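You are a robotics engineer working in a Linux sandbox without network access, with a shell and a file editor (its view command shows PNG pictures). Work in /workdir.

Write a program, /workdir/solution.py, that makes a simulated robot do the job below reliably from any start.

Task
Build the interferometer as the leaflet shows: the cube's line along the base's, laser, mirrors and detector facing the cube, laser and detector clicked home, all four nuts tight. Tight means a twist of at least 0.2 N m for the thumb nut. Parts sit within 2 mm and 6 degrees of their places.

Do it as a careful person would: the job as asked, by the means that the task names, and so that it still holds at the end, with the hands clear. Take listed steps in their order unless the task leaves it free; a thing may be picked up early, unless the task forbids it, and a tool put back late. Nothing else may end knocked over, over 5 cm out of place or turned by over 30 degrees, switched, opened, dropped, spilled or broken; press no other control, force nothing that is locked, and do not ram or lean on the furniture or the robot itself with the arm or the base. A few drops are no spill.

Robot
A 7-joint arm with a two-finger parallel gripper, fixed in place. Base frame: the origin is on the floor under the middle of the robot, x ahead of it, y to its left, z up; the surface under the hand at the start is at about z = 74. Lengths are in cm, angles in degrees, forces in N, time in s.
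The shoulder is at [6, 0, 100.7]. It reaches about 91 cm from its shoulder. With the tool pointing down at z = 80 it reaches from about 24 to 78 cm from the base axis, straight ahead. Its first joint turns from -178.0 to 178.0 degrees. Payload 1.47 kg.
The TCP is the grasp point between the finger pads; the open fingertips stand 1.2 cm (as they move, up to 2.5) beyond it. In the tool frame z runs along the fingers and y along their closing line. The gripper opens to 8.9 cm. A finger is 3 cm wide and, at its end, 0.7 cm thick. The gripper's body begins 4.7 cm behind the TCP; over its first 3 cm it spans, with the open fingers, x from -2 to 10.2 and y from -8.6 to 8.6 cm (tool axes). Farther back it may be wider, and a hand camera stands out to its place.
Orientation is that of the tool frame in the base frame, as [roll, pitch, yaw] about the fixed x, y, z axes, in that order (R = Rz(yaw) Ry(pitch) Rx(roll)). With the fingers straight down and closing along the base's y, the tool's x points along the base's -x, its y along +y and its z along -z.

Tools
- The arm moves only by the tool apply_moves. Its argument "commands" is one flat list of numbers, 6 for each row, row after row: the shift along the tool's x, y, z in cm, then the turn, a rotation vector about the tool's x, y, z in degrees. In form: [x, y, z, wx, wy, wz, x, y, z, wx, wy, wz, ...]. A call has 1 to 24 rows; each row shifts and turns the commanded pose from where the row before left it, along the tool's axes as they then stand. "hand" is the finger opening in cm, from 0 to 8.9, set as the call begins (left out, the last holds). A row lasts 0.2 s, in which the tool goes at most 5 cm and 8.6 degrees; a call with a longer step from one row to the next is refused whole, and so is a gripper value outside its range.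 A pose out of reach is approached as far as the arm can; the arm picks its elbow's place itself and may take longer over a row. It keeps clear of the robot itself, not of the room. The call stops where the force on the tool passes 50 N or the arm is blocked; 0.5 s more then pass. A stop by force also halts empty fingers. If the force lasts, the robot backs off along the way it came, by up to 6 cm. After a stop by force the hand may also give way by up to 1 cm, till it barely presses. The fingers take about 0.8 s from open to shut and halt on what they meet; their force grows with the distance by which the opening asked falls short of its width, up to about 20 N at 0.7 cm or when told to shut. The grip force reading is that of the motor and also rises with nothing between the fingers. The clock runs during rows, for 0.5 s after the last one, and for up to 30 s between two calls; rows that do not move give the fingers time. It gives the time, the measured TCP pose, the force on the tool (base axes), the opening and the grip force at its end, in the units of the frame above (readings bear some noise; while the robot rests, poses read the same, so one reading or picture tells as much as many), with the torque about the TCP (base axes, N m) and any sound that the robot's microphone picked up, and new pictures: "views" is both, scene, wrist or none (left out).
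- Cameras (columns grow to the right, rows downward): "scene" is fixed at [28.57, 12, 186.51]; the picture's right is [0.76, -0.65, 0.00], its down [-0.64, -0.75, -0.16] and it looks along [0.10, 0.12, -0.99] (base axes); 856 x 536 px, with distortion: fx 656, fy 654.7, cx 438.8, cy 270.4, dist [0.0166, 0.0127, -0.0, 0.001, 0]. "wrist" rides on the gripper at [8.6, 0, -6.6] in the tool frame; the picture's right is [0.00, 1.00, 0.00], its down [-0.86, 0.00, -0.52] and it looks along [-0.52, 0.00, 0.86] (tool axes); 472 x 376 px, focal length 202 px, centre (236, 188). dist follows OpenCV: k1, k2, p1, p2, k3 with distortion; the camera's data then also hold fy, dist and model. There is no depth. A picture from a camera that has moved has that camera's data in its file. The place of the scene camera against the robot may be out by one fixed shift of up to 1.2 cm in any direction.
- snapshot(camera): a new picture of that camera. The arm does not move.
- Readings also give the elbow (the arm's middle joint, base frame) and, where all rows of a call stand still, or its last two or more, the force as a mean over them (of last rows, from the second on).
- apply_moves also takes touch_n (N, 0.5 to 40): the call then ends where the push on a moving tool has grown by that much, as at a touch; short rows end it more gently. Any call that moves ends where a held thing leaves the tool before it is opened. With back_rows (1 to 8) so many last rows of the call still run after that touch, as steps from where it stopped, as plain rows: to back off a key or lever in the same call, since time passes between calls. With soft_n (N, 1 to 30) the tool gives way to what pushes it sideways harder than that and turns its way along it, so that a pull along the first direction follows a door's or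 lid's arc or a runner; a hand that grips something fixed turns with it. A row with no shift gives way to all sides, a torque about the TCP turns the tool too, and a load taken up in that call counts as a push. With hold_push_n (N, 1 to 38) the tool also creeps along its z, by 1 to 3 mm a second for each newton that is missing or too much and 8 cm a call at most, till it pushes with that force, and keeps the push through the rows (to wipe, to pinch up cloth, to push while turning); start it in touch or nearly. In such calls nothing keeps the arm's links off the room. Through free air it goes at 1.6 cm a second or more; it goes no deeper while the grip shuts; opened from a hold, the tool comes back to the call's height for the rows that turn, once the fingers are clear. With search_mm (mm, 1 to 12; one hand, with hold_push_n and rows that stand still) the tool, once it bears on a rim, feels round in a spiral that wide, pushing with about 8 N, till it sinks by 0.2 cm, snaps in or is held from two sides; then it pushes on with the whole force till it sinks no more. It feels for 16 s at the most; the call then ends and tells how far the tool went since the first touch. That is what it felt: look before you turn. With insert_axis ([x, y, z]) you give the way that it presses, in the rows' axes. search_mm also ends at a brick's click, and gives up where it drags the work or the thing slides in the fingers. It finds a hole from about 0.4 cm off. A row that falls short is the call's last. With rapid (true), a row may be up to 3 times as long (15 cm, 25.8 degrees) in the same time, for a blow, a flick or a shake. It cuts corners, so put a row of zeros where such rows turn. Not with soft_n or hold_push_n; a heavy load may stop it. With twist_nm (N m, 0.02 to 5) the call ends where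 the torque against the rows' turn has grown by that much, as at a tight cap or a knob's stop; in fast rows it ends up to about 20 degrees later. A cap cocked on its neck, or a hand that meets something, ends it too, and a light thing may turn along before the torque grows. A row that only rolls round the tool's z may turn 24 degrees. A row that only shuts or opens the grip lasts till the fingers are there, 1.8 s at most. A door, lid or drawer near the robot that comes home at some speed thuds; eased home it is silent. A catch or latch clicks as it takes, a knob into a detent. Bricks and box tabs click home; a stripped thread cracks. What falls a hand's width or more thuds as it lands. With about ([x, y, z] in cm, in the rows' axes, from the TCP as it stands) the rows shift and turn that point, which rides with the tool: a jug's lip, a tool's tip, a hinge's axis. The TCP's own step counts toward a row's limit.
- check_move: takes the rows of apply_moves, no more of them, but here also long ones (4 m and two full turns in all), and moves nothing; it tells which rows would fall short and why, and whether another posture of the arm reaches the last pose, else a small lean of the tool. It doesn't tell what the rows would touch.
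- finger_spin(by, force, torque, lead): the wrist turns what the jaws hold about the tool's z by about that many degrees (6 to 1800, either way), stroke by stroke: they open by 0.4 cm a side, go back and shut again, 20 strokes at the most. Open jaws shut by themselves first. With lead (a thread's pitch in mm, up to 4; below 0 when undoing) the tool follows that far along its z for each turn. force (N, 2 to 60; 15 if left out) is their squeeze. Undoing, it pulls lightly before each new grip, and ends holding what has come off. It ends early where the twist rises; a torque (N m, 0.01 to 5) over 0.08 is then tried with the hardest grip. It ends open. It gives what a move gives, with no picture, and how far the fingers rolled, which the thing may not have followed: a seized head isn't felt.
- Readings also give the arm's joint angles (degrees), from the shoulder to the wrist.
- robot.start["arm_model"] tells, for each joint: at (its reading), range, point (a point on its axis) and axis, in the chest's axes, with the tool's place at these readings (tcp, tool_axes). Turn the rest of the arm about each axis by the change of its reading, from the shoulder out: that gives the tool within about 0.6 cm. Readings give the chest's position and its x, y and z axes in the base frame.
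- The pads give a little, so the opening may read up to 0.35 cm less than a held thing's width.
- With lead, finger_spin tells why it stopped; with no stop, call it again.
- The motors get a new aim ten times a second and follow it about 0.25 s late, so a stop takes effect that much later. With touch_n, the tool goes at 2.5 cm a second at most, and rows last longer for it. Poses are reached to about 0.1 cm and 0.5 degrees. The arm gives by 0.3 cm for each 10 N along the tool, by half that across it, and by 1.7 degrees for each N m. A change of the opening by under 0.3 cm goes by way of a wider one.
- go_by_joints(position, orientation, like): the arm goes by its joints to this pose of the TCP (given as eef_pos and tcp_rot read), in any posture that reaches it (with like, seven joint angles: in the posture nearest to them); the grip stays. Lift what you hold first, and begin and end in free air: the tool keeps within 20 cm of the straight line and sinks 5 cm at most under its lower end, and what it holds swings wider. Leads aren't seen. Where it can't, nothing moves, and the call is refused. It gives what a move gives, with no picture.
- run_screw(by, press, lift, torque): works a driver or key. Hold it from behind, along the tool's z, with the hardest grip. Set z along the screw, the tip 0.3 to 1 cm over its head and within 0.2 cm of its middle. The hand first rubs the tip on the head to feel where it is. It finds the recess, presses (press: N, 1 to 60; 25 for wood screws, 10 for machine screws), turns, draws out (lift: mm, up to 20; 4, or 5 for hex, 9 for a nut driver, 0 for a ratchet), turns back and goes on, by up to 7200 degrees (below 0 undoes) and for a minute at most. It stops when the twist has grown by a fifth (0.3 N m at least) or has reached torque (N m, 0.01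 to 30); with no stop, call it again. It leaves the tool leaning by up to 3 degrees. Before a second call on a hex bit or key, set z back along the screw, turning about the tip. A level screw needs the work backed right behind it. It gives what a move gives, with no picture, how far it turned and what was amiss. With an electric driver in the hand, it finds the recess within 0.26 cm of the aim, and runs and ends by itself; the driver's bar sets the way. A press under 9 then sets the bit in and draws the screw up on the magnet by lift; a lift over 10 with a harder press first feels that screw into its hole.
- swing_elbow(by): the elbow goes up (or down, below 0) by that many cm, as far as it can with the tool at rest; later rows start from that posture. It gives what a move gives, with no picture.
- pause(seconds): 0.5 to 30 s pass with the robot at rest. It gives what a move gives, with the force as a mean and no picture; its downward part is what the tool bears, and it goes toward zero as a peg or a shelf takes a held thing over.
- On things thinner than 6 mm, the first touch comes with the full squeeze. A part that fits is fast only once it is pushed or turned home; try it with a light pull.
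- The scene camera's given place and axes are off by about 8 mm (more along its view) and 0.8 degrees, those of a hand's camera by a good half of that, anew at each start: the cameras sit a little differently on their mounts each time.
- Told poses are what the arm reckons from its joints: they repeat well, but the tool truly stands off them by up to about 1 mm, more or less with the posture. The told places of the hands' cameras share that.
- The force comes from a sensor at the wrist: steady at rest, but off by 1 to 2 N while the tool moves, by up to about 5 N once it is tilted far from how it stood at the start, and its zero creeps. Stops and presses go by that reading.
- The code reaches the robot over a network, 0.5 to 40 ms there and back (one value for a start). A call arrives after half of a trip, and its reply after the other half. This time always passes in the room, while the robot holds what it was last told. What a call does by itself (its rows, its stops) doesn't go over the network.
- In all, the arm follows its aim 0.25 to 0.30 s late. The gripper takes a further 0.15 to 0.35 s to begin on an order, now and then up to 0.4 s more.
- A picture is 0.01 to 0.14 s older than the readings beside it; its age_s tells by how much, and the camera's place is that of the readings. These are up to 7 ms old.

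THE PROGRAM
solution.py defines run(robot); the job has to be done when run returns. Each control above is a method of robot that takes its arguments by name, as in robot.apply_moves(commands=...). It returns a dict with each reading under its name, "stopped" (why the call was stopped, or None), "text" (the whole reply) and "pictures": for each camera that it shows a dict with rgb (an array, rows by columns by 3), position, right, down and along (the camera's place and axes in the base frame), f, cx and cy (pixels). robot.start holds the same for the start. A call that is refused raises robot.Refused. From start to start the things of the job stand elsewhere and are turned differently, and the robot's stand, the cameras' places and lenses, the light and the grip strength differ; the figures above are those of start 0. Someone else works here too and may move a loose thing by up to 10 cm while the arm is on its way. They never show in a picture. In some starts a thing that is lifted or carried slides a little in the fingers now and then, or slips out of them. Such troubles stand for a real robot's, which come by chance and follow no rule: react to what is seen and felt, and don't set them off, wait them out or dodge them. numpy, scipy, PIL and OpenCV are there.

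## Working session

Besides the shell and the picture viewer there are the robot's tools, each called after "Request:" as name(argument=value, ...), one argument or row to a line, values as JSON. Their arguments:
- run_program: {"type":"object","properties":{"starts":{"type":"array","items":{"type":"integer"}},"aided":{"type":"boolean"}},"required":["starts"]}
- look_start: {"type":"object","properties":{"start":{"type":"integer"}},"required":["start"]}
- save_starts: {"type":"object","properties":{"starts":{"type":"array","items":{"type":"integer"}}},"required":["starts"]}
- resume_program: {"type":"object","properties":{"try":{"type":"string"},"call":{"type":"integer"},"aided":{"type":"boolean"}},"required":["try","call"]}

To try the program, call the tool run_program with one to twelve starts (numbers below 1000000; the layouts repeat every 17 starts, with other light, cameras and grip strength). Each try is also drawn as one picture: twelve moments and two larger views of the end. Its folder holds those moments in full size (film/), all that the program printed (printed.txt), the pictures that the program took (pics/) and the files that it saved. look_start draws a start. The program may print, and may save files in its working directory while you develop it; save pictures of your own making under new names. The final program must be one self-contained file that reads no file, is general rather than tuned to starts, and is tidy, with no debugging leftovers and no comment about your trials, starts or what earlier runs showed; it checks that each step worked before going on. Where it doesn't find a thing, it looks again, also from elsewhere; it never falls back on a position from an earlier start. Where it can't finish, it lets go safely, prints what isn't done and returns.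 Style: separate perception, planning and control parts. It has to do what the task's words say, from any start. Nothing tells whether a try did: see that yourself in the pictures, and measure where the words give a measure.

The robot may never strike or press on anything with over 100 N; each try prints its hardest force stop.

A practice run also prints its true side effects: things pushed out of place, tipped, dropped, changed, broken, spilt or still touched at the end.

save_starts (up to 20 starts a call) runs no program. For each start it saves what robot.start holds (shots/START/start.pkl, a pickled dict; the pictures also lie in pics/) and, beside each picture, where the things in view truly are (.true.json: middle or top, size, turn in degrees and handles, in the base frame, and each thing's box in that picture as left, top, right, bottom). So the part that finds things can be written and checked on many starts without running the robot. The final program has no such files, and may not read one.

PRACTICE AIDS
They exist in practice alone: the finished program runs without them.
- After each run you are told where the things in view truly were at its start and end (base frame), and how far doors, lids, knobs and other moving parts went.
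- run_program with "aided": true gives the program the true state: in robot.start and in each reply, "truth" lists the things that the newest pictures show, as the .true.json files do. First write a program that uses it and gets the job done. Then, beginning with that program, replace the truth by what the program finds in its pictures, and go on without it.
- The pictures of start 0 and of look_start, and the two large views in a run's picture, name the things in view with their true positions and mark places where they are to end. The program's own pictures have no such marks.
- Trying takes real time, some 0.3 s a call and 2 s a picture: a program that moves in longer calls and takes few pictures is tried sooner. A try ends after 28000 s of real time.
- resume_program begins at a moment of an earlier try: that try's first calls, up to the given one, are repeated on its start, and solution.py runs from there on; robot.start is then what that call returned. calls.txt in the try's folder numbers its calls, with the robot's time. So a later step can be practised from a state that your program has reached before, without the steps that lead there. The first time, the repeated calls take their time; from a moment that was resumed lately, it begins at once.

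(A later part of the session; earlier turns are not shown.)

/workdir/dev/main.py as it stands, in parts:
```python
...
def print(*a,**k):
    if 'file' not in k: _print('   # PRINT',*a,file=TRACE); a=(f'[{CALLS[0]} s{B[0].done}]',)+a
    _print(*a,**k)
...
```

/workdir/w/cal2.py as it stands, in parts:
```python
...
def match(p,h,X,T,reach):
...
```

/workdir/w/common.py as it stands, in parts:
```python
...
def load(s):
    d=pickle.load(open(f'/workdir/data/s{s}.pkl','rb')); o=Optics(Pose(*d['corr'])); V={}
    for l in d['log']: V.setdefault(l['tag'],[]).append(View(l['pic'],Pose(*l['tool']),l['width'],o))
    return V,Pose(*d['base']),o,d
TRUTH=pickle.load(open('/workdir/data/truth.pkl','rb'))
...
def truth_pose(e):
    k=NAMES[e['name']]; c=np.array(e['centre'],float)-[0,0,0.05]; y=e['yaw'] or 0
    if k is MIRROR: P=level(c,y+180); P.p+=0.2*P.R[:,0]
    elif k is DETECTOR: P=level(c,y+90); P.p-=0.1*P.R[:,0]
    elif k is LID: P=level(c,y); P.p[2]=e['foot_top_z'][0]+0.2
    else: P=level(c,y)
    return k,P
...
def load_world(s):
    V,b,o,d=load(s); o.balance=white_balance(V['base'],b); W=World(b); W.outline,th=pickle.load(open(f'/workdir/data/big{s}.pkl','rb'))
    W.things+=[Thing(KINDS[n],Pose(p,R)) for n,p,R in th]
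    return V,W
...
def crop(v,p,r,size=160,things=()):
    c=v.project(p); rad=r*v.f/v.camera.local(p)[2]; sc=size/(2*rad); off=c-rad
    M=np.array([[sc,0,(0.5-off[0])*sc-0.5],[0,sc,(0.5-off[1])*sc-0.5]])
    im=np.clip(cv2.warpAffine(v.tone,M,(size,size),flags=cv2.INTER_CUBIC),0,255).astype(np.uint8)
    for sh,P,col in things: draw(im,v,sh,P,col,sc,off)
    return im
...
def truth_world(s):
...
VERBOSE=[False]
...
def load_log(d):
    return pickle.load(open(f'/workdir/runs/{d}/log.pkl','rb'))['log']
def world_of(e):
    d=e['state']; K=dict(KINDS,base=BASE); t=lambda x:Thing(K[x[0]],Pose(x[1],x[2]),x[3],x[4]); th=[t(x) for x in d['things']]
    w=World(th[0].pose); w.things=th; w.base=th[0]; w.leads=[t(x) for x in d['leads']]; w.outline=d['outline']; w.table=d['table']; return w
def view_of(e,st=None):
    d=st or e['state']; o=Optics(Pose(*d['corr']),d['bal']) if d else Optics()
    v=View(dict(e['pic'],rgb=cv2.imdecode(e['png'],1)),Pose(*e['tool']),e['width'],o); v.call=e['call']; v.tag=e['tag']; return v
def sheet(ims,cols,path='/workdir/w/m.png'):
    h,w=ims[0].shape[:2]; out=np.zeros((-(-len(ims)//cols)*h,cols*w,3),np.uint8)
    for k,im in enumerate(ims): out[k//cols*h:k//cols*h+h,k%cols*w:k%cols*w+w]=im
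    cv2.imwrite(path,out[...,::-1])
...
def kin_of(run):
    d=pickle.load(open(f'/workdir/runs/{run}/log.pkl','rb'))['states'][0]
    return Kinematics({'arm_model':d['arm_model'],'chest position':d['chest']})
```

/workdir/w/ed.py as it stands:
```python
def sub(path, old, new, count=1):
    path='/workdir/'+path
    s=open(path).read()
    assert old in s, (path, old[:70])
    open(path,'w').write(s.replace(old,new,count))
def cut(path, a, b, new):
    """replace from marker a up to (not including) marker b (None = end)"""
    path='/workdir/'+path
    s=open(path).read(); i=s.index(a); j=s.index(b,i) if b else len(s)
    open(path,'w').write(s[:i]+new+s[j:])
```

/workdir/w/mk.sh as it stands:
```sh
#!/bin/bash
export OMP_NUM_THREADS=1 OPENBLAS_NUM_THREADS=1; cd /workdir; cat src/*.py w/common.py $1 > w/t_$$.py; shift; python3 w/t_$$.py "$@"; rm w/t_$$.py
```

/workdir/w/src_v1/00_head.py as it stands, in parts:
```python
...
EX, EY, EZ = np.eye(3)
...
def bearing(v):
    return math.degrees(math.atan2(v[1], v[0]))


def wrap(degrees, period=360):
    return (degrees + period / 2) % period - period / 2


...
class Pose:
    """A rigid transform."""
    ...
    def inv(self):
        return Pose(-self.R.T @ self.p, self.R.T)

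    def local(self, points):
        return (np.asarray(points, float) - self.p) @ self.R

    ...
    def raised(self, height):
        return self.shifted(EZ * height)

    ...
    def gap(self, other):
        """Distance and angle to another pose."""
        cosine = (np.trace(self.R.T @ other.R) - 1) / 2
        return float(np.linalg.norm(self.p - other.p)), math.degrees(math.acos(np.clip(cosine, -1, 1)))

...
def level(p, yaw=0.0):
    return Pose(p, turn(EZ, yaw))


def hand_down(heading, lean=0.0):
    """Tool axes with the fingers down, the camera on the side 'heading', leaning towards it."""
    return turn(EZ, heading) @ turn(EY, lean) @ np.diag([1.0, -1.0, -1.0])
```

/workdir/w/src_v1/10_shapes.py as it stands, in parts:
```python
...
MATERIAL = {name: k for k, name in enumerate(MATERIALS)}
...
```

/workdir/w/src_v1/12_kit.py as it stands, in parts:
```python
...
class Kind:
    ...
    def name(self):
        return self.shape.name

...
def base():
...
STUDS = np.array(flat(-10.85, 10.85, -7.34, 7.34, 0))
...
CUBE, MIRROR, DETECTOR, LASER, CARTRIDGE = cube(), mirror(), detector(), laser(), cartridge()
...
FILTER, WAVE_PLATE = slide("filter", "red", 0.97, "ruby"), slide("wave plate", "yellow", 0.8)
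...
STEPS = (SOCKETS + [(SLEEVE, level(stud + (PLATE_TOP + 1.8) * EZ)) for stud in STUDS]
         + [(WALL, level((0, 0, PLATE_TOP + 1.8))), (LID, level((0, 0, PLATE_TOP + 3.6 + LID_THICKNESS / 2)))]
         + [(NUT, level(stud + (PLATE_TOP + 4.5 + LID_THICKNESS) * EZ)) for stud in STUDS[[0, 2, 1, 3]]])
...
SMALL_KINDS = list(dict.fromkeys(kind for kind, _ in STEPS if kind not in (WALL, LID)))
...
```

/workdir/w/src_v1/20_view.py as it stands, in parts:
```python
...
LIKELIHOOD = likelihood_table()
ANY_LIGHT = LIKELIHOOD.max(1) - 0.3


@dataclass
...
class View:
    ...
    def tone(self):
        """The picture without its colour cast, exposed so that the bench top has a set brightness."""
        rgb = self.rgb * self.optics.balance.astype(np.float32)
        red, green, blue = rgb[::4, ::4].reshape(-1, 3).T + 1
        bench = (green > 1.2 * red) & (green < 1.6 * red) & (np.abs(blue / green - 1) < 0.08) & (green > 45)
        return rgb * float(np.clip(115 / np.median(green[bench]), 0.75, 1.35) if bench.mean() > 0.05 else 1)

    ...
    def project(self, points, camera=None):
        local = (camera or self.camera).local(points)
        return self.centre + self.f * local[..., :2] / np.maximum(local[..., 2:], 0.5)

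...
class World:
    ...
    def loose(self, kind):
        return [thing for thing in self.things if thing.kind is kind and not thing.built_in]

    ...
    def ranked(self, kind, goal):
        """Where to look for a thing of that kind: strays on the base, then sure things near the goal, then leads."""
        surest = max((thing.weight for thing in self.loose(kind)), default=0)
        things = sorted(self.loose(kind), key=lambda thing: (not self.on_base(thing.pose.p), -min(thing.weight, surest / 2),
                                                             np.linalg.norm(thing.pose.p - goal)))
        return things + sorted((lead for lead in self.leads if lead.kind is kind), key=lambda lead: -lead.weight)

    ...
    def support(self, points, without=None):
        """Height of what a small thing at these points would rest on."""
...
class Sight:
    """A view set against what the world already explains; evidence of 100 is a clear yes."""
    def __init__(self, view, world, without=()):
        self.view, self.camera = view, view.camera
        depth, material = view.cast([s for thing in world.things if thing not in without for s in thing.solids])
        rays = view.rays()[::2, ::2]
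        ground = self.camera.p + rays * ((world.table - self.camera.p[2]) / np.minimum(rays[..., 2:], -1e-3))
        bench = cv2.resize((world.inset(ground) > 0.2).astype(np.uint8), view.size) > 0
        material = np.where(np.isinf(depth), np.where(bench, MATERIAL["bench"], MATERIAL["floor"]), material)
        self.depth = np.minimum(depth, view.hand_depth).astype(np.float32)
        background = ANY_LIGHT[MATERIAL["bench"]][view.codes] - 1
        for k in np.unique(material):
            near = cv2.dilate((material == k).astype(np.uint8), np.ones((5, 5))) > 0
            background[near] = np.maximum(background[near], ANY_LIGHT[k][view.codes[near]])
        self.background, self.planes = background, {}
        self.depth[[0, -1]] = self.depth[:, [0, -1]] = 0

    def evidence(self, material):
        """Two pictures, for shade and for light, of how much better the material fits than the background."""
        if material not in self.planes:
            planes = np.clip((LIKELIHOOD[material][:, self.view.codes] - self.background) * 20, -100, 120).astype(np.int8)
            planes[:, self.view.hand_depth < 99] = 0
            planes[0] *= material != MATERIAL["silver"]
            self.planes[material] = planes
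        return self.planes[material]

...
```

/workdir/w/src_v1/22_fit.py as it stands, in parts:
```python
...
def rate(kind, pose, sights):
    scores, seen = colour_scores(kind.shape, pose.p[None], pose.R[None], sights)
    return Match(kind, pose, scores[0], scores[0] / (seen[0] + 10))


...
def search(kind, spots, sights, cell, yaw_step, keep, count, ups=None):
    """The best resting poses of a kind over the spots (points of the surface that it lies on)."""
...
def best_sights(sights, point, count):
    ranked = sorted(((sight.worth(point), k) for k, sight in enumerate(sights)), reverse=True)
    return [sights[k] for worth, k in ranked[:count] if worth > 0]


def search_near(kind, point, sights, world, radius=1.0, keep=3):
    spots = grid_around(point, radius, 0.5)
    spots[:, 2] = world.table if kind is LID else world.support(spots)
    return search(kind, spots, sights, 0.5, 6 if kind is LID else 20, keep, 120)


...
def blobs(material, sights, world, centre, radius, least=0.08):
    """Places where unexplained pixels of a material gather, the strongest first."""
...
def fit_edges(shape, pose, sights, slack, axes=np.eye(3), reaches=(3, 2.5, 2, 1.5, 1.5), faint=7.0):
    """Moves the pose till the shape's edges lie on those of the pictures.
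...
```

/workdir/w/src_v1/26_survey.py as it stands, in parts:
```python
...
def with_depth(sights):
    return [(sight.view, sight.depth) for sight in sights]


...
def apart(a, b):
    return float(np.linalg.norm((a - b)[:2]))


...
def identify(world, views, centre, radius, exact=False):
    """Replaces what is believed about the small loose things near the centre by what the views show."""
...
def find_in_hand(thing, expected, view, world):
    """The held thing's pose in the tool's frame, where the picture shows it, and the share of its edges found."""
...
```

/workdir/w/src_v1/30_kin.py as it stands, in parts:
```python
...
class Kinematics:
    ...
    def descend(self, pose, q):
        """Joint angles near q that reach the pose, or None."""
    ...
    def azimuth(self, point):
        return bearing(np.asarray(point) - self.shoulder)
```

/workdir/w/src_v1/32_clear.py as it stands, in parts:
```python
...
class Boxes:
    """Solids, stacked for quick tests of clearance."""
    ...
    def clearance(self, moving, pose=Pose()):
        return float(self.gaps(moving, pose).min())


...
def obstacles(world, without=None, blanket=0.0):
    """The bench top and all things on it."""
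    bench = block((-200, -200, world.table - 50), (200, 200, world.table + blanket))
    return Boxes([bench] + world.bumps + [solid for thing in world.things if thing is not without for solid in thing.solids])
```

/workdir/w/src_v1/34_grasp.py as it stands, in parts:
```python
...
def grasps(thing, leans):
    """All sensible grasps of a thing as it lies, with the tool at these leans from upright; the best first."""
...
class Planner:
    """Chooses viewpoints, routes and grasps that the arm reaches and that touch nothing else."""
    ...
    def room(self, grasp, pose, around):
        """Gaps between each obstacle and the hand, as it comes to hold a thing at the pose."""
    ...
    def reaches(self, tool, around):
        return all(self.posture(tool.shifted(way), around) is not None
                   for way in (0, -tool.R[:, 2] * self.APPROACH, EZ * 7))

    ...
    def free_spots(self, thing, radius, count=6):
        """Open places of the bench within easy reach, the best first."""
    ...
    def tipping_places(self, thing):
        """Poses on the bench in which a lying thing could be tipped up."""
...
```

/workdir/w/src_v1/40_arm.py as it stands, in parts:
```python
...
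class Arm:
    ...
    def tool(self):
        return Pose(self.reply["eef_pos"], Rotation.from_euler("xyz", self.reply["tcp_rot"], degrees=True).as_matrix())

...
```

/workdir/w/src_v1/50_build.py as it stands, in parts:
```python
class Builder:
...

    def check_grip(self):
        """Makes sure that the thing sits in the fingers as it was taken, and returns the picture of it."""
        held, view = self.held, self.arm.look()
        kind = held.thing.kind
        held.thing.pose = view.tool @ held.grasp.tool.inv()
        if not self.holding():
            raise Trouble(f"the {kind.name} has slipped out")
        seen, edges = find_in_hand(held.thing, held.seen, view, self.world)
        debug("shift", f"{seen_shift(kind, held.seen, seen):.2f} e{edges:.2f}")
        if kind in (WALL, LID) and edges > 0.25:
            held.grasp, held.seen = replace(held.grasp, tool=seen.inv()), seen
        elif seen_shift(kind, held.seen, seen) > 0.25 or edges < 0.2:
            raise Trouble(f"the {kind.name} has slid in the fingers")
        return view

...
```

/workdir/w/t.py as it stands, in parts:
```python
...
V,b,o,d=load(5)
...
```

```bash
cd /workdir && grep -h 'search_mm' runs/013_start2[0-4]/trace.txt | sed 's/.* w [0-9.]* //' | cut -c1-200 | sort | uniq -c; sed -n '/def find_in_hand/,$p' src/26_survey.py | head -3; cat > w/t1.py <<'E'
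def sink(thing,seen,view,world):
    kind=thing.kind; sights=with_depth([Sight(view,world,[thing])]); start=view.tool@seen
    fits=[fit_edges(kind.shape,start.raised(-d),sights,np.array([.01,.01,.3,.05,.05,.05]),reaches=(2,1.5,1.5),faint=kind.faint) for d in (0,.3,.6,1.0)]
    return [(start.p[2]-p.p[2],e) for p,e in fits]
for run in sys.argv[1:]:
    L=load_log(run); out=[]
    for i,e in enumerate(L):
        if not e['state']: continue
        h=e['state']['held']
        if not h or h[0] is None: continue
        W=world_of(e); th=W.things[h[0]]; v=view_of(e); g=Pose(h[1],h[2])
        if e['tag'].startswith('pick'):
            seen=find_in_hand(th,g.inv(),v,W)[0]; out.append('| '+th.kind.name[:4])
        elif e['tag'].startswith('check_grip'):
            r=sink(th,seen,v,W); b=max(r,key=lambda x:x[1]-0.1*abs(x[0]))
            out.append('%.2f/%.0f'%(b[0],100*b[1])+('!%d(%.2f/%.0f)'%(e['call'],r[0][0],100*r[0][1]) if abs(b[0])>.1 else ''))
    print(run,' '.join(out).replace('0.','.'))
E
w/mk.sh w/t1.py 013_start17 013_start21 013_start23 > w/o1.txt & cd /workdir; w/mk.sh w/t1.py 013_start22 013_start24; wait; cat w/o1.txt
```

```text
      1 the tool went since the first touch: [-0.01, -0.02, -0.07] | heard: snap | stopped in row 3: it sank and bears again, or is held from two sides; the commanded pose is now the measured one
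      1 the tool went since the first touch: [-0.01, 0.01, -0.08] | heard: snap | stopped in row 3: it sank and bears again, or is held from two sides; the commanded pose is now the measured one
      1 the tool went since the first touch: [-0.02, -0.09, -0.02] | stopped in row 3: it sank and bears again, or is held from two sides; the commanded pose is now the measured one
      1 the tool went since the first touch: [-0.02, 0.04, -0.37] | stopped in row 3: it sank and bears again, or is held from two sides; the commanded pose is now the measured one
      1 the tool went since the first touch: [-0.06, -0.01, -0.33] | heard: snap | stopped in row 3: it sank and bears again, or is held from two sides; the commanded pose is now the measured one
      1 the tool went since the first touch: [-0.09, -0.1, -0.01] | stopped in row 3: it sank and bears again, or is held from two sides; the commanded pose is now the measured one
      1 the tool went since the first touch: [-0.09, -0.12, -0.01] | stopped in row 3: it sank and bears again, or is held from two sides; the commanded pose is now the measured one
      1 the tool went since the first touch: [-0.11, 0.0, 0.02] | stopped in row 3: it sank and bears again, or is held from two sides; the commanded pose is now the measured one
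      1 the tool went since the first touch: [-0.11, 0.0, 0.03] | stopped in row 3: it sank and bears again, or is held from two sides; the commanded pose is now the measured one
      1 the tool went since the first touch: [-0.12, -0.09, -0.27] | stopped in row 3: it sank and bears again, or is held from two sides; the commanded pose is now the measured one
      1 the tool went since the first touch: [-0.14, 0.21, -0.5] | heard: pop | stopped in row 3: it sank and bears again, or is held from two sides; the commanded pose is now the measured one
      1 the tool went since the first touch: [-0.16, 0.02, -0.47] | heard: snap | stopped in row 3: it sank and bears again, or is held from two sides; the commanded pose is now the measured one
      1 the tool went since the first touch: [-0.18, -0.11, -0.34] | stopped in row 3: it sank and bears again, or is held from two sides; the commanded pose is now the measured one
      1 the tool went since the first touch: [-0.23, 0.36, -0.5] | stopped in row 3: it sank and bears again, or is held from two sides; the commanded pose is now the measured one
      1 the tool went since the first touch: [0.01, 0.02, -0.11] | heard: snap | stopped in row 3: it sank and bears again, or is held from two sides; the commanded pose is now the measured one
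def find_in_hand(thing, expected, view, world):
    """The held thing's pose in the tool's frame, where the picture shows it, and the share of its edges found."""
    kind, axes, sights = thing.kind, view.tool.R, [Sight(view, world, [thing])]
013_start22 | cube .03/70 -.01/68 | mirr -.08/69 -.01/66 | mirr -.08/50 -.01/67 | dete .02/63 .00/63 | lase .08/70 .06/62 | lens | lens | lens | lens | lens .04/70 -.01/68 | aper .02/80 .02/77 | cart | cart .06/65 .12/64!470(.12/64) | filt .01/61 -.06/63 | wave | wave | wave -.00/66 .04/56 | slee | slee -.00/52 .05/54 | slee -.06/54 -.10/51!695(-.10/51) | slee -.05/56 -.12/58!731(-.12/58) | slee .02/60 -.02/58 | wall .12/53!818(.12/53) .47/69!821(-.04/30) | wall | wall .16/48!915(.16/48) 1.28/38!918(-.09/19) | lid .01/76 -.04/77 | nut .07/53 .05/51 | nut -.06/51 -.04/51 | nut
013_start24 | cube .00/68 -.01/76 | mirr -.01/70 -.04/67 | mirr -.03/77 .00/85 | dete .01/78 .03/74 | lase -.01/83 -.05/86 | lens -.00/73 .01/59 | aper .05/75 .00/64 | cart -.02/58 -.01/65 | filt .00/64 .02/81 | wave .05/62 .05/65 | slee .02/62 .05/63 | slee -.02/60 -.01/64 | slee -.04/59 -.06/57 | slee -.03/54 -.00/55 | wall | wall | wall .63/34!578(.07/21) .03/37 | lid .04/73 .06/63 | nut -.02/51 -.01/49 | nut | nut | nut | nut | nut | nut | nut | nut | nut | nut | nut | nut
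013_start17 | cube -.07/82 -.09/87 | mirr | mirr | mirr | mirr | mirr | mirr .03/79 .08/75 | mirr | mirr -.05/48 -.03/74 | dete .06/88 -.02/85 | lase -.08/53 -.06/74 | lens .01/71 .04/65 | aper .02/75 .04/75 | wall | cart | cart
013_start21 | cube .04/84 .02/85 | mirr | mirr -.04/87 .00/83 | mirr | mirr | mirr .22/67!200(-.01/30) .24/63!203(.02/25) | mirr .03/42 .02/60 | dete -.04/82 -.02/71 | lase .03/82 .01/78 | lens -.00/78 .01/67 | aper -.09/77 -.11/75!376(-.11/75)
013_start23 | cube .01/71 .04/81 | mirr .07/72 .05/69 | mirr | mirr -.01/74 .01/85 | dete | dete .05/80 .05/77 | lase .03/71 .01/66 | lens .13/76!278(.13/76) .09/72 | aper .07/74 .07/62 | cart | wall
```

```bash
cd /workdir
cat > w/t1.py <<'E'
for run in ('013_start21','013_start23'):
    L=load_log(run); W=world_of(L[-1]); K=kin_of(run); P=Planner(K,W)
    th=W.loose(CARTRIDGE)[0]; print(run,th.pose.p,th.pose.R[:,2],'az',K.azimuth(th.pose.p),'axis bearing',bearing(th.pose.R[:,2]), 'table',W.table)
    around=obstacles(W,th); own=Boxes(th.solids)
    import collections
    for leans in (P.TIPPING_LEANS,P.UPRIGHT_LEANS):
        C=collections.Counter()
        for g in grasps(th,leans):
            tool=th.pose@g.tool; key=(round(180-tool.tilt),round(bearing(tool.R[:,2]),-1) if tool.tilt<175 else None,round(bearing(tool.R[:,1]),-1),round(g.width,1),round(tool.R[2,0],1))
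            ok=P.room(g,th.pose,around).min()>0.1 and own.clearance(g.ajar,tool)>0.03
            if ok and not any(k[0]==key for k in C): C[key,P.reaches(tool,around),round(g.merit,1)]+=1
        print(list(C))
    print(P.free_spots(th,2))
    t=time.time(); tp=P.tipping_places(th); print([len(x) for x in tp],time.time()-t)
E
w/mk.sh w/t1.py
```

```text
013_start21 [41.79 20.91 75.06] [-0.99  0.12 -0.  ] az 30.29243770574433 axis bearing 173.1735718538421 table 73.98691432871092
[((30, 80.0, 170.0, np.float64(2.6), np.float64(-0.5)), True, np.float64(0.9)), ((30, -100.0, -10.0, np.float64(2.6), np.float64(-0.5)), True, np.float64(0.9)), ((36, 80.0, 170.0, np.float64(2.6), np.float64(-0.6)), True, np.float64(0.5)), ((55, -100.0, 170.0, np.float64(2.6), np.float64(0.8)), True, np.float64(-0.1)), ((55, 80.0, -10.0, np.float64(2.6), np.float64(0.8)), True, np.float64(-0.1)), ((62, 80.0, -10.0, np.float64(2.6), np.float64(0.9)), True, np.float64(-0.2)), ((62, -100.0, 170.0, np.float64(2.6), np.float64(0.9)), True, np.float64(-0.2)), ((36, -100.0, -10.0, np.float64(2.6), np.float64(-0.6)), True, np.float64(-0.4))]
[((0, None, -10.0, np.float64(2.6), np.float64(0.0)), True, np.float64(1.9)), ((0, None, 170.0, np.float64(2.6), np.float64(-0.0)), True, np.float64(1.9)), ((12, 80.0, -10.0, np.float64(2.6), np.float64(0.2)), True, np.float64(1.5)), ((12, -100.0, 170.0, np.float64(2.6), np.float64(0.2)), True, np.float64(1.5)), ((12, -100.0, -10.0, np.float64(2.6), np.float64(-0.2)), True, np.float64(1.5)), ((12, 80.0, 170.0, np.float64(2.6), np.float64(-0.2)), True, np.float64(1.5)), ((24, -100.0, 170.0, np.float64(2.6), np.float64(0.4)), True, np.float64(1.2)), ((24, -100.0, -10.0, np.float64(2.6), np.float64(-0.4)), True, np.float64(1.2)), ((24, 80.0, -10.0, np.float64(2.6), np.float64(0.4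)), True, np.float64(1.2)), ((24, 80.0, 170.0, np.float64(2.6), np.float64(-0.4)), True, np.float64(1.2)), ((34, -100.0, 170.0, np.float64(2.6), np.float64(0.6)), True, np.float64(0.6)), ((34, 80.0, -10.0, np.float64(2.6), np.float64(0.6)), True, np.float64(0.6))]
[array([46.3 ,  9.74, 73.99]), array([64.29, 20.26, 73.99]), array([46.3 ,  3.74, 73.99]), array([43.27, 44.24, 73.99]), array([64.28, 27.76, 73.99]), array([43.31, -9.76, 73.99])]
[0, 0, 0, 0, 0, 0] 17.198113441467285
013_start23 [55.15 15.88 75.05] [-0.49  0.87 -0.  ] az 17.91242621393221 axis bearing 119.26218631694958 table 73.98946658807132
[((30, -150.0, -60.0, np.float64(2.6), np.float64(-0.5)), True, np.float64(0.9)), ((36, -150.0, -60.0, np.float64(2.6), np.float64(-0.6)), True, np.float64(0.5)), ((30, -60.0, 30.0, np.float64(2.2), np.float64(-0.5)), True, np.float64(0.5)), ((55, -150.0, 120.0, np.float64(2.6), np.float64(0.8)), False, np.float64(-0.1)), ((62, -150.0, 120.0, np.float64(2.6), np.float64(0.9)), False, np.float64(-0.2)), ((55, -60.0, -150.0, np.float64(2.2), np.float64(0.8)), True, np.float64(-0.5)), ((62, -60.0, -150.0, np.float64(2.2), np.float64(0.9)), True, np.float64(-0.7))]
[((0, None, 120.0, np.float64(2.6), np.float64(-0.0)), True, np.float64(1.9)), ((0, None, -60.0, np.float64(2.6), np.float64(0.0)), True, np.float64(1.9)), ((0, None, -150.0, np.float64(2.2), np.float64(0.0)), True, np.float64(1.7)), ((0, None, 30.0, np.float64(2.2), np.float64(-0.0)), True, np.float64(1.7)), ((12, -150.0, -60.0, np.float64(2.6), np.float64(-0.2)), True, np.float64(1.5)), ((12, 30.0, -60.0, np.float64(2.6), np.float64(0.2)), True, np.float64(1.5)), ((12, -150.0, 120.0, np.float64(2.6), np.float64(0.2)), False, np.float64(1.5)), ((12, -60.0, -150.0, np.float64(2.2), np.float64(0.2)), True, np.float64(1.2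)), ((12, 120.0, -150.0, np.float64(2.2), np.float64(-0.2)), True, np.float64(1.2)), ((12, 120.0, 30.0, np.float64(2.2), np.float64(0.2)), True, np.float64(1.2)), ((12, -60.0, 30.0, np.float64(2.2), np.float64(-0.2)), True, np.float64(1.2)), ((24, 30.0, -60.0, np.float64(2.6), np.float64(0.4)), True, np.float64(1.2)), ((24, -150.0, 120.0, np.float64(2.6), np.float64(0.4)), False, np.float64(1.2)), ((24, -150.0, -60.0, np.float64(2.6), np.float64(-0.4)), True, np.float64(1.2)), ((34, -150.0, 120.0, np.float64(2.6), np.float64(0.6)), False, np.float64(0.6)), ((34, 30.0, -60.0, np.float64(2.6), np.float64(0.6)), False, np.float64(0.6)), ((24, 120.0, 30.0, np.float64(2.2), np.float64(0.4)), True, np.float64(0.6)), ((24, -60.0, -150.0, np.float64(2.2), np.float64(0.4)), True, np.float64(0.6)), ((24, -60.0, 30.0, np.float64(2.2), np.float64(-0.4)), True, np.float64(0.6)), ((12, 30.0, 120.0, np.float64(2.6), np.float64(-0.2)), True, np.float64(0.4)), ((34, 120.0, 30.0, np.float64(2.2), np.float64(0.6)), True, np.float64(0.3)), ((34, -60.0, -150.0, np.float64(2.2), np.float64(0.6)), True, np.float64(0.3)), ((24, 120.0, -150.0, np.float64(2.2), np.float64(-0.4)), True, np.float64(-1.8))]
[array([59.61, 20.29, 73.99]), array([65.61, 20.29, 73.99]), array([44.63, 51.8 , 73.99]), array([56.61, 26.29, 73.99]), array([41.6 , 11.3 , 73.99]), array([55.1 , 15.79, 73.99])]
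[0, 0, 0, 0, 0, 0] 14.380114078521729
```

```bash
cd /workdir && cat > w/t1.py <<'E'
K=kin_of('013_start24')
for s in (17,20,21,22,23,24):
    L=load_log(f'013_start{s}'); W=world_of([e for e in L if e['state']][3]); b=load(s%17)[1]
    print(s,W.base.pose.p-b.p,round(wrap(W.base.pose.yaw-b.yaw),2),'far stud',max(apart(p,K.shoulder) for p in W.base.pose(STUDS)).__round__(1))
print([round(max(apart(p,K.shoulder) for p in load(s)[1](STUDS)),1) for s in range(17)])
print([round(min(apart(p,K.shoulder) for p in load(s)[1](STUDS)),1) for s in range(17)])
for r,z in ((72,80),(70,80),(68,82.6),(69,82.6),(70,82.6),(68,85),(69,85)):
    q=K.descend(Pose((6+r,0,z),hand_down(0)),np.array([0,50,0,60,0,10,0.])); print(r,z,q if q is None else q.round(0))
print(K.low,K.high)
E
w/mk.sh w/t1.py; grep -h -B3 'PRINT Trying again: a move ended early: it fell short' runs/013_start2[24]/trace.txt | grep -v '^--' | cut -c1-200 | sed 's/, /,/g' | head -24
```

```text
17 [-0.09  0.04  0.03] -0.28 far stud 63.3
20 [0.06 0.02 0.04] -0.33 far stud 52.1
21 [-0.01 -0.12  0.01] -0.03 far stud 63.7
22 [-0.03 -0.14 -0.1 ] -0.05 far stud 61.8
23 [-0.1   0.06  0.1 ] 0.14 far stud 58.8
24 [-0.04 -0.04  0.04] 0.07 far stud 71.5
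[63.4, 68.1, 61.5, 52.1, 63.7, 61.9, 58.9, 71.6, 52.3, 60.8, 60.7, 68.1, 61.9, 57.1, 55.8, 55.7, 61.9]
[44.8, 50.1, 45.4, 33.1, 49.3, 45.4, 44.5, 55.2, 33.0, 40.2, 45.9, 50.0, 45.2, 40.3, 41.3, 41.2, 45.2]
72 80 [ 0. 70. -0. 35.  0. 75.  0.]
70 80 [ 0. 59. -0. 54.  0. 67.  0.]
68 82.6 [ 0. 51. -0. 64.  0. 65.  0.]
69 82.6 [ 0. 54. -0. 59.  0. 67.  0.]
70 82.6 [ 0. 58. -0. 52.  0. 70.  0.]
68 85 [ 0. 50. -0. 63.  0. 68.  0.]
69 85 [ 0. 53. -0. 57.  0. 70.  0.]
[-175. -116. -175.   -3. -175.  -95. -175.] [175. 118. 175. 181. 175. 178. 175.]
633 1092 swing_to<swing_along<travel  0 [35.13,34.45,83.87] e [0.03,0.02,-0.02] [0.3,-0.0,-0.0] F [0.4,-0.3,0.2] [0.07,0.08,0.02] w 0.0 
634 1093 glide<move<travel  2 [35.15,34.46,83.02] e [0.05,0.03,0.93] [-0.1,0.3,-0.1] F [-5.7,-7.9,19.5] [0.03,0.41,0.12] w 0.0 
635 1094 glide<move<travel  1 [35.15,34.45,83.0] e [0.05,0.02,0.91] [-0.4,0.6,-0.2] F [-9.3,-13.3,36.0] [0.04,0.65,0.2] w 0.0 
   # PRINT Trying again: a move ended early: it fell short.
798 1382 swing_to<swing_along<travel  0 [36.07,63.56,87.88] e [-0.01,-0.04,-0.01] [-0.0,0.1,-0.0] F [0.3,-0.7,0.3] [0.11,0.05,0.01] w 8.76 
799 1383 glide<move<travel  6 [36.69,64.86,86.15] e [-1.47,-3.14,4.35] [-0.1,0.2,0.1] F [0.8,-0.3,0.3] [0.06,0.13,0.02] w 8.76 out of reach,approached as far as the arm can: row 2 (row 2: t
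800 1383 glide<move<travel  4 [36.67,64.9,85.86] e [-1.49,-3.1,4.06] [-0.1,0.2,0.1] F [0.3,-0.6,0.2] [0.1,0.06,0.02] w 8.76 out of reach,approached as far as the arm can: row 1 (row 1: the 
   # PRINT Trying again: a move ended early: it fell short.
1055 2151 set_hand<recover<install {'hand': 0.0} 1 [81.36,4.31,90.87] e [13.96,-16.03,6.98] [34.1,0.4,156.6] F [0.13,0.18,-0.48] [-0.04,0.01,0.01] w 2.49 
1056 2152 glide<move<lift {'touch_n': 7} 5 [81.22,4.3,91.83] e [-0.14,-0.01,-1.54] [0.1,-0.1,0.0] F [0.3,0.3,-0.6] [-0.03,0.04,0.02] w 2.49 out of reach,approached as far as the arm can: ro
1057 2153 glide<move<lift {'touch_n': 7} 4 [81.03,4.34,92.52] e [-0.33,0.03,-0.85] [0.0,0.0,0.0] F [0.2,0.2,-0.4] [-0.02,0.03,0.01] w 2.49 out of reach,approached as far as the arm can: row
   # PRINT Trying again: a move ended early: it fell short.
1058 2154 set_hand<recover<install {'hand': 0.0} 1 [81.04,4.35,92.55] e [-0.32,0.04,-0.82] [-0.0,-0.0,-0.1] F [0.19,0.18,-0.53] [-0.01,0.04,0.02] w 2.49 
1059 2155 glide<move<lift {'touch_n': 7} 5 [80.84,4.33,93.45] e [-0.2,-0.02,-1.6] [0.1,-0.1,0.0] F [0.0,0.2,-0.5] [-0.03,0.0,0.02] w 2.49 out of reach,approached as far as the arm can: row 
1060 2156 glide<move<lift {'touch_n': 7} 4 [80.75,4.33,94.26] e [-0.29,-0.02,-0.79] [0.2,-0.3,0.1] F [0.3,0.3,-0.5] [-0.04,0.04,0.01] w 2.49 out of reach,approached as far as the arm can: r
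   # PRINT Trying again: a move ended early: it fell short.
1061 2157 set_hand<recover<install {'hand': 0.0} 1 [80.75,4.35,94.25] e [-0.29,0.0,-0.8] [0.2,-0.3,0.0] F [0.2,0.08,-0.54] [0.01,0.05,0.02] w 2.49 
1062 2158 glide<move<lift {'touch_n': 7} 5 [80.64,4.32,94.75] e [-0.11,-0.03,-2.0] [0.0,0.0,0.0] F [0.2,0.1,-0.7] [0.0,0.02,0.02] w 2.49 out of reach,approached as far as the arm can: row 2
1063 2160 glide<move<lift {'touch_n': 7} 5 [80.44,4.34,95.98] e [-0.31,-0.01,-0.77] [0.2,-0.3,0.0] F [0.1,0.3,-0.8] [-0.04,0.0,0.01] w 2.49 out of reach,approached as far as the arm can: ro
   # PRINT Trying again: a move ended early: it fell short.
1064 2160 set_hand<recover<install {'hand': 0.0} 1 [80.45,4.33,95.97] e [-0.3,-0.02,-0.78] [0.2,-0.2,0.0] F [0.18,0.27,-0.58] [-0.04,0.01,0.01] w 2.49 
1065 2161 glide<move<lift {'touch_n': 7} 5 [80.3,4.34,96.91] e [-0.15,0.01,-1.56] [0.2,-0.3,0.1] F [0.1,0.2,-0.4] [-0.03,0.01,0.01] w 2.49 out of reach,approached as far as the arm can: row
1066 2162 glide<move<lift {'touch_n': 7} 4 [80.21,4.36,97.17] e [-0.24,0.03,-1.3] [0.2,-0.3,0.0] F [0.4,0.2,-0.7] [-0.03,0.05,0.02] w 2.49 out of reach,approached as far as the arm can: row
   # PRINT Trying again: a move ended early: it fell short.
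```

```bash
cd /workdir && grep -n 'match cartridge\|match [a-z ]*\[.*cartridge' runs/013_start20/trace.txt | cut -c1-150 | head -14; cat > w/t1.py <<'E'
L=load_log('013_start20'); W=world_of(L[-1]); 
e=[x for x in TRUTH[3] if 'cartr' in x['name']][0]; k,P=truth_pose(e); print(P.p,W.base.pose.local(P.p))
print([(t.kind.name,W.base.pose.local(t.pose.p).round(1).tolist()) for t in W.things if apart(t.pose.p,P.p)<14])
V=[view_of(x,L[-1]['state']) for x in L if x['tag'].startswith('look_from_above<survey')][:11]
W.things=[t for t in W.things if t.kind not in SMALL_KINDS or t.built_in]
S=[Sight(v,W) for v in V]
for tell in ('orange','grey'): print(tell,[round(apart(b,P.p),1) for b in blobs(tell,S,W,W.base.pose.p,np.inf)[:10]])
near=best_sights(S,P.p,3); m=rate(k,P,near); print(m.score,m.quality)
for o in search_near(k,P.p,near,W): print(o.pose.p-P.p,o.pose.tilt,o.score,o.quality)
ims=[]
for s in near:
    ims.append(crop(s.view,P.p,4,200,[(k.shape,P,(0,255,0))])); c=s.view.project(P.p).astype(int); print(s.view.tone[int(s.view.project(P.p+1.3*EZ)[1]+.5),int(s.view.project(P.p+1.3*EZ)[0]+.5)],s.view.tone[c[1]+1,c[0]])
sheet(ims,3)
E
w/mk.sh w/t1.py
```

```text
40:   # match nut [48.38  0.22 -0.9 ] t0 q1.02 e0.46 w11.98 ['laser 3.03', 'wave plate 1.40', 'cartridge 0.62'] False
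41:   # match nut [ -1.7  -17.88  -0.9 ] t0 q1.01 e0.53 w11.22 ['laser 3.46', 'wave plate 1.84', 'cartridge 1.38', 'detector 0.54'] False
42:   # match nut [ 45.18 -16.58  -0.9 ] t0 q1.02 e0.46 w11.14 ['laser 3.78', 'wave plate 1.49', 'cartridge 1.42', 'detector 0.58'] False
43:   # match laser [ -3.27 -12.41  -0.5 ] t180 q0.83 e0.57 w10.31 ['nut 6.25', 'wave plate 3.27', 'cartridge 2.02', 'mirror 1.81', 'detector 1.29', '
44:   # match nut [ 33.16 -11.89  -0.5 ] t0 q1.00 e0.47 w9.56 ['laser 2.66', 'wave plate 1.13', 'cartridge 0.78'] False
45:   # match cube [-10.86 -18.46  -0.7 ] t0 q0.82 e0.79 w7.98 ['cartridge 3.55', 'sleeve 2.24'] False
46:   # match sleeve [  3.36 -15.07   0.  ] t0 q0.86 e0.60 w6.54 ['cartridge 3.04', 'cube 1.85'] False
47:   # match sleeve [ 11.4  -19.98   0.  ] t0 q0.77 e0.51 w6.08 ['cartridge 2.32', 'cube 1.01'] False
48:   # match sleeve [ -8.41 -12.34   0.  ] t0 q0.72 e0.60 w6.04 ['cartridge 2.76', 'cube 0.98'] False
49:   # match mirror [-29.1  -21.17  -0.4 ] t0 q0.43 e0.61 w5.91 ['sleeve 2.70', 'cartridge 2.47', 'cube 1.25', 'detector 1.05'] False
55:   # match sleeve [ 23.57 -15.87   0.4 ] t0 q0.46 e0.53 w3.01 ['cartridge 0.51'] False
56:   # match filter [-39.57 -20.44  -0.4 ] t180 q0.38 e0.45 w2.71 ['sleeve 0.87', 'nut 0.66', 'mirror 0.50', 'cartridge 0.45'] False
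117:   # match cartridge [ 2.11 -0.16  1.1 ] t90 q0.54 e0.44 w5.49 ['sleeve 2.68', 'mirror 1.22'] True
118:   # match cartridge [5.57 4.12 1.1 ] t90 q0.07 e0.23 w0.40 [] False
[31.5  11.9  76.05] [-21.77 -15.15   0.27]
[('board', [-29.0, -11.8, -1.4]), ('sleeve', [-8.3, -12.3, 0.0])]
orange [55.1, 20.3, 67.0, 18.8, 71.9, 0.1, 30.2, 18.2, 32.1]
grey [11.4, 21.0, 24.9, 33.7, 13.6, 9.0, 32.9, 32.1, 36.9, 45.4]
-22.22124267578125 -0.02100600114852143
[-0.14  0.22  0.02] 0.0 22.04946533203125 0.02170979561103091
[-0.1   0.25  0.02] 180.0 -166.7554638671875 -0.1638231872982835
[-0.74 -0.19 -0.18] 89.99999999999999 -179.0987841796875 -0.16596641786211871
[177.63 102.97  46.05] [178.4  106.73  48.28]
[49.24 28.33 14.82] [197.79 133.33  93.05]
[204.67 119.85  46.15] [114.   113.68 106.24]
```

View /workdir/w/m.png

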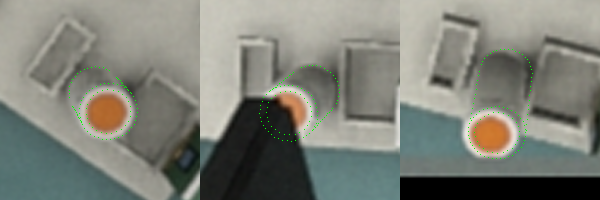

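```bash
cd /workdir && ls w/*.py w/*.sh | tr '\n' ' '; cat > w/t_survey.py <<'E'
# survey regression: for each truth thing: S=in things, L<rank>=only a lead, MISSING; plus false things
for s in map(int,sys.argv[1:]):
    T=truth_world(s); V,W=load_world(s); t0=time.time()
    W.things=[t for t in T.things if t.kind not in SMALL_KINDS]
    identify(W,V['survey'],W.base.pose.p,np.inf); out=[]
    for t in T.things:
        if t.kind in SMALL_KINDS and not any(apart(o.pose.p,t.pose.p)<1.5 for o in W.loose(t.kind)):
            r=[k for k,o in enumerate(W.ranked(t.kind,W.base.pose.p)) if apart(o.pose.p,t.pose.p)<2]
            out.append(f"{t.kind.name[:4]}:{'L%d'%r[0] if r else 'MISSING'}@{W.support(t.pose.p)-W.table:.1f}")
    false=[f'{o.kind.name[:4]}{o.weight:.1f}' for o in W.things if o.kind in SMALL_KINDS and not any(apart(o.pose.p,t.pose.p)<1.5 for t in T.loose(o.kind))]
    print(s,round(time.time()-t0),' '.join(out),'| false',' '.join(false),flush=True)
E
(w/mk.sh w/t_survey.py 0 1 2 3 4 5 6 7 > w/o1.txt &  w/mk.sh w/t_survey.py 8 9 10 11 12 13 14 15 16 > w/o2.txt; wait); cat w/o1.txt w/o2.txt
```

```text
w/an1.py w/cal0.py w/cal1.py w/cal2.py w/common.py w/crops.py w/dots.py w/ed.py w/edges.py w/findbase.py w/geo.py w/kin0.py w/leaf.py w/lib0.py w/logv.py w/mk.sh w/mont.py w/sheet.py w/t.py w/t1.py w/t_big.py w/t_plan.py w/t_small.py w/tr.sh w/truth.py 0 6  | false 
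1 5 mirr:MISSING@0.8 | false 
2 6  | false 
3 5 cart:MISSING@0.8 dete:MISSING@0.8 | false 
4 5  | false 
5 5  | false 
6 5  | false 
7 6  | false 
8 6 wave:L1@0.0 cart:L0@0.0 | false slee8.3 nut3.0
9 6  | false 
10 5  | false 
11 5  | false 
12 5  | false 
13 5  | false 
14 5  | false 
15 5  | false 
16 5  | false 
```

```bash
cd /workdir && cat > w/t1.py <<'E'
ims=[]
for s,kind in ((1,MIRROR),(3,DETECTOR),(8,WAVE_PLATE),(8,CARTRIDGE)):
    T=truth_world(s); V,W=load_world(s); W.things=[t for t in T.things if t.kind not in SMALL_KINDS]
    t=max(T.loose(kind),key=lambda t:W.support(t.pose.p)); P=t.pose
    S=[Sight(v,W) for v in V['survey']]
    for tell in kind.tells: print(s,kind.name,P.tilt,tell,[round(apart(b,P.p),1) for b in blobs(tell,S,W,W.base.pose.p,np.inf)[:14]])
    near=best_sights(S,P.p,3); m=rate(kind,P,near); print('  true',round(m.score),round(m.quality,2),[(round(apart(o.pose.p,P.p),1),round(o.pose.tilt),round(o.score),round(o.quality,2)) for o in search_near(kind,P.p,near,W)])
    for x in near: ims.append(crop(x.view,P.p,4.5,150,[(kind.shape,P,(0,255,0))]))
sheet(ims,6)
E
w/mk.sh w/t1.py
```

```text
1 mirror 0.0 black [20.3, 46.7, 28.9, 28.6, 0.3, 11.5, 66.9, 10.2, 24.1, 26.4, 25.8, 24.9, 46.2, 59.3]
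  true -150 -0.11 [(0.1, 0, -137, np.float64(-0.1)), (0.2, 180, -351, np.float64(-0.25)), (0.2, 0, -418, np.float64(-0.3))]
3 detector 0.0 green [0.6, 13.9, 23.8, 25.7, 13.8, 15.4, 33.1, 61.7, 67.1, 17.2, 63.3, 67.6, 20.5, 15.0]
  true 140 0.17 [(0.4, 180, 48, np.float64(0.06)), (0.4, 180, 23, np.float64(0.03)), (0.4, 0, -4, np.float64(-0.01))]
8 wave plate 0.0 yellow [5.6, 8.4, 0.3, 18.2, 54.3, 40.4, 5.3]
  true 169 0.32 [(0.4, 180, 260, np.float64(0.47)), (0.2, 90, 233, np.float64(0.42)), (0.3, 90, 219, np.float64(0.39))]
8 cartridge 0.0 grey [32.4, 0.6, 25.4, 17.9, 37.2, 51.9, 29.9, 49.2, 5.0, 26.1, 34.0, 47.5, 41.1, 53.4]
8 cartridge 0.0 orange [13.9, 45.4, 0.3, 58.9, 23.0, 10.0, 26.1, 5.8, 24.6, 30.8, 13.4]
  true 685 0.6 [(0.4, 0, 1015, np.float64(0.9)), (0.4, 90, 774, np.float64(0.63)), (0.5, 90, 709, np.float64(0.58))]
```

View /workdir/w/m.png

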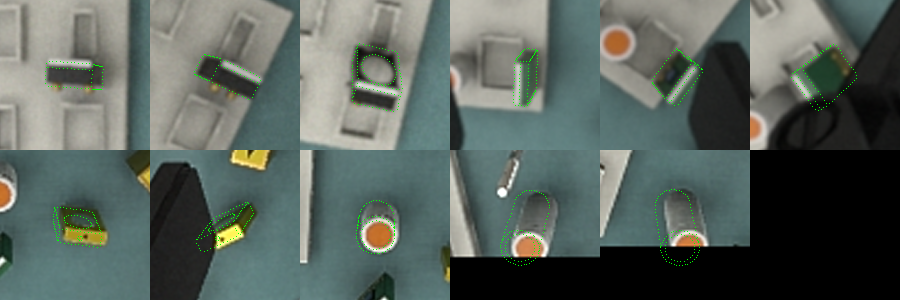

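```bash
cd /workdir && PYTHONPATH=w python3 - <<'E'
from ed import *
sub('src/20_view.py','''ANY_LIGHT = LIKELIHOOD.max(1) - 0.3
''','''ANY_LIGHT = LIKELIHOOD.max(1) - 0.3
ANY_LIGHT[MATERIAL["board"]] = (LIKELIHOOD[MATERIAL["board"]] - [[1.8], [0.3]]).max(0)      # it has little shade
''')
sub('src/20_view.py','''            planes = np.clip((LIKELIHOOD[material][:, self.view.codes] - self.background) * 20, -100, 120).astype(np.int8)
''','''            likelihood = LIKELIHOOD[material][:, self.view.codes]
            floor = np.where(self.on_board & (likelihood > 0.5), -8, -100)      # the board's colour is that of many parts
            planes = np.clip((likelihood - self.background) * 20, floor, 120).astype(np.int8)
''')
sub('src/20_view.py','''        self.background, self.planes = background, {}
''','''        self.background, self.on_board, self.planes = background, material == MATERIAL["board"], {}
''')
sub('w/t_survey.py',"    false=[","""    S=None
    for t in T.things:
        if t.kind in SMALL_KINDS and W.support(t.pose.p)-W.table>0.7:
            out+=[f'({t.kind.name[:4]} {o.weight:.1f})' for o in W.loose(t.kind) if apart(o.pose.p,t.pose.p)<1.5]
    false=[""")
E
(w/mk.sh w/t_survey.py 0 1 2 3 4 5 6 7 > w/o1.txt &  w/mk.sh w/t_survey.py 8 9 10 11 12 13 14 15 16 > w/o2.txt; wait); cat w/o1.txt w/o2.txt
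```

```text
0 6 (wave 3.8) (lase 13.2) | false 
1 5 mirr:L1@0.8 | false 
2 5 (wave 4.3) | false 
3 5 (cart 1.1) (dete 2.8) | false 
4 5  | false 
5 5  | false 
6 5 (filt 3.9) | false 
7 5 (mirr 3.7) | false 
8 6 wave:L1@0.0 cart:L0@0.0 | false slee8.3 nut3.0
9 5 (mirr 3.5) | false 
10 5  | false 
11 5  | false 
12 5 (cube 3.4) (dete 2.7) | false 
13 5 (dete 2.4) | false 
14 5 (wave 4.1) | false 
15 5  | false 
16 5  | false 
```

```bash
cd /workdir && sed -i 's/(likelihood > 0.5), -8, -100)/(likelihood > 0.5), 0, -100)/' src/20_view.py && (w/mk.sh w/t_survey.py 0 1 2 3 4 5 6 7 > w/o1.txt &  w/mk.sh w/t_survey.py 8 9 10 11 12 13 14 15 16 > w/o2.txt; wait); cat w/o1.txt w/o2.txt | grep -v '^[0-9]* [0-9]*  | false $' | tr '\n' ';'; cat > w/t1.py <<'E'
T=truth_world(1); V,W=load_world(1); W.things=[t for t in T.things if t.kind not in SMALL_KINDS]
t=max(T.loose(MIRROR),key=lambda t:W.support(t.pose.p)); P=t.pose
S=[Sight(v,W) for v in V['survey']]; near=best_sights(S,P.p,3)
for x in near:
    o=[]
    for nm,p in (('top',(-.3,0,1.4)),('stripe',(.52,0,1.4)),('face',(.7,0,.25)),('frame',(.7,1.1,-1.1)),('back',(-.7,0,0)),('side',(0,1.3,0)),('side2',(0,-1.3,0))):
        u,v=np.round(x.view.project(P(np.array(p)))).astype(int); o.append(f'{nm}{x.view.tone[v,u].round().astype(int).tolist()}{x.evidence(MATERIAL["black"])[:,v,u].tolist()}')
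    print(round(rate(MIRROR,P,[x]).quality,2),' '.join(o).replace(', ',','))
VERBOSE[0]=True; identify(W,V['survey'],P.p,3)
E
w/mk.sh w/t1.py
```

```text
0 5 (wave 3.8) (lase 13.2) | false ;1 5 mirr:L1@0.8 | false ;2 5 (wave 4.3) | false ;3 5 (cart 1.6) (dete 2.8) | false ;6 5 (filt 3.9) | false ;7 5 (mirr 1.8) | false ;8 5 wave:L1@0.0 cart:L0@0.0 | false slee8.3 nut3.0;9 6 (mirr 3.4) | false ;12 5 (cube 3.5) (dete 2.7) | false ;13 6 (dete 2.4) | false ;14 6 (wave 4.1) | false ;0.16 top[59,62,57][26,63] stripe[140,139,134][-100,-100] face[202,201,197][-100,-100] frame[195,192,190][-100,-100] back[136,136,129][-100,-100] side[63,63,62][30,74] side2[60,59,55][0,6]
0.32 top[45,46,44][36,45] stripe[181,180,176][-100,-100] face[184,183,179][-100,-100] frame[89,86,81][0,1] back[105,96,74][25,25] side[40,38,35][82,86] side2[43,42,43][77,96]
-0.06 top[47,48,46][70,94] stripe[210,208,204][-100,-100] face[132,134,125][-100,-100] frame[51,50,46][19,34] back[197,197,190][-100,-100] side[75,76,67][0,0] side2[97,96,92][-79,0]
match mirror [-19.17 -11.17   0.4 ] t0 q0.11 e0.47 w1.02 ['sleeve 0.49', 'sleeve 0.49', 'cartridge 0.25'] False
```

```bash
cd /workdir && cat > w/t1.py <<'E'
import re
for s in (20,21,22,23,24):
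    run=f'013_start{s}'; L=[e for e in load_log(run) if e['state']]; B=[(e['call'],Pose(*e['state']['things'][0][1:3]),e['state']['done']) for e in L]
    U=[b for k,b in enumerate(B) if k and b[1].gap(B[k-1][1])[0]>1e-4 and b[2]<15]
    mean=level(np.mean([b[1].p for b in U],0),np.mean([b[1].yaw for b in U])); print(s,'mean-first',(mean.p-B[0][1].p)[:2],round(mean.yaw-B[0][1].yaw,2),'sd',np.std([b[1].p for b in U],0)[:2],round(np.std([b[1].yaw for b in U]),2))
    n=0
    for l in open(f'runs/{run}/trace.txt'):
        m=re.match(r'(\d+) ',l)
        if m: n=int(m.group(1))
        m=re.search(r'# (searched|nut searched) \[([^]]*)\]',l)
        if m:
            b=[x for x in B if x[0]>n]
            if not b: continue
            _,P,step=b[0]; d=np.array(m.group(2).split(),float); seat=STEPS[step][1].p
            print('    ',STEPS[step][0].name,'found at',d[:2],'mean-single',(mean(seat)-P(seat))[:2])
E
w/mk.sh w/t1.py
```

```text
20 mean-first [0.   0.01] -0.07 sd [0.04 0.03] 0.04
     detector found at [-0.03 -0.04] mean-single [-0.07  0.04]
     laser found at [0.   0.01] mean-single [0.06 0.01]
21 mean-first [0.   0.01] 0.01 sd [0.02 0.03] 0.05
     mirror found at [-0.06 -0.01] mean-single [ 0.03 -0.  ]
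     mirror found at [-0.15 -0.02] mean-single [ 0.03 -0.  ]
     aperture found at [-0.05  0.16] mean-single [-0.03  0.03]
22 mean-first [-0.01 -0.01] -0.05 sd [0.07 0.08] 0.09
     laser found at [-0.1   0.06] mean-single [0.04 0.07]
     lens found at [-0.02  0.06] mean-single [ 0.02 -0.02]
     cartridge found at [-0.15 -0.1 ] mean-single [0.08 0.02]
     wave plate found at [-0.16 -0.11] mean-single [ 0.02 -0.07]
     wall found at [-0.   -0.04] mean-single [-0.05  0.08]
     wall found at [-0.01 -0.16] mean-single [-0.05  0.08]
     nut found at [-0.23  0.35] mean-single [-0.16  0.16]
23 mean-first [0. 0.] -0.0 sd [0.02 0.03] 0.04
     laser found at [-0.02  0.03] mean-single [-0.02  0.06]
24 mean-first [0. 0.] -0.01 sd [0.02 0.03] 0.05
     detector found at [-0.08 -0.03] mean-single [-0.01 -0.01]
     sleeve found at [-0.1  -0.07] mean-single [ 0.04 -0.06]
```

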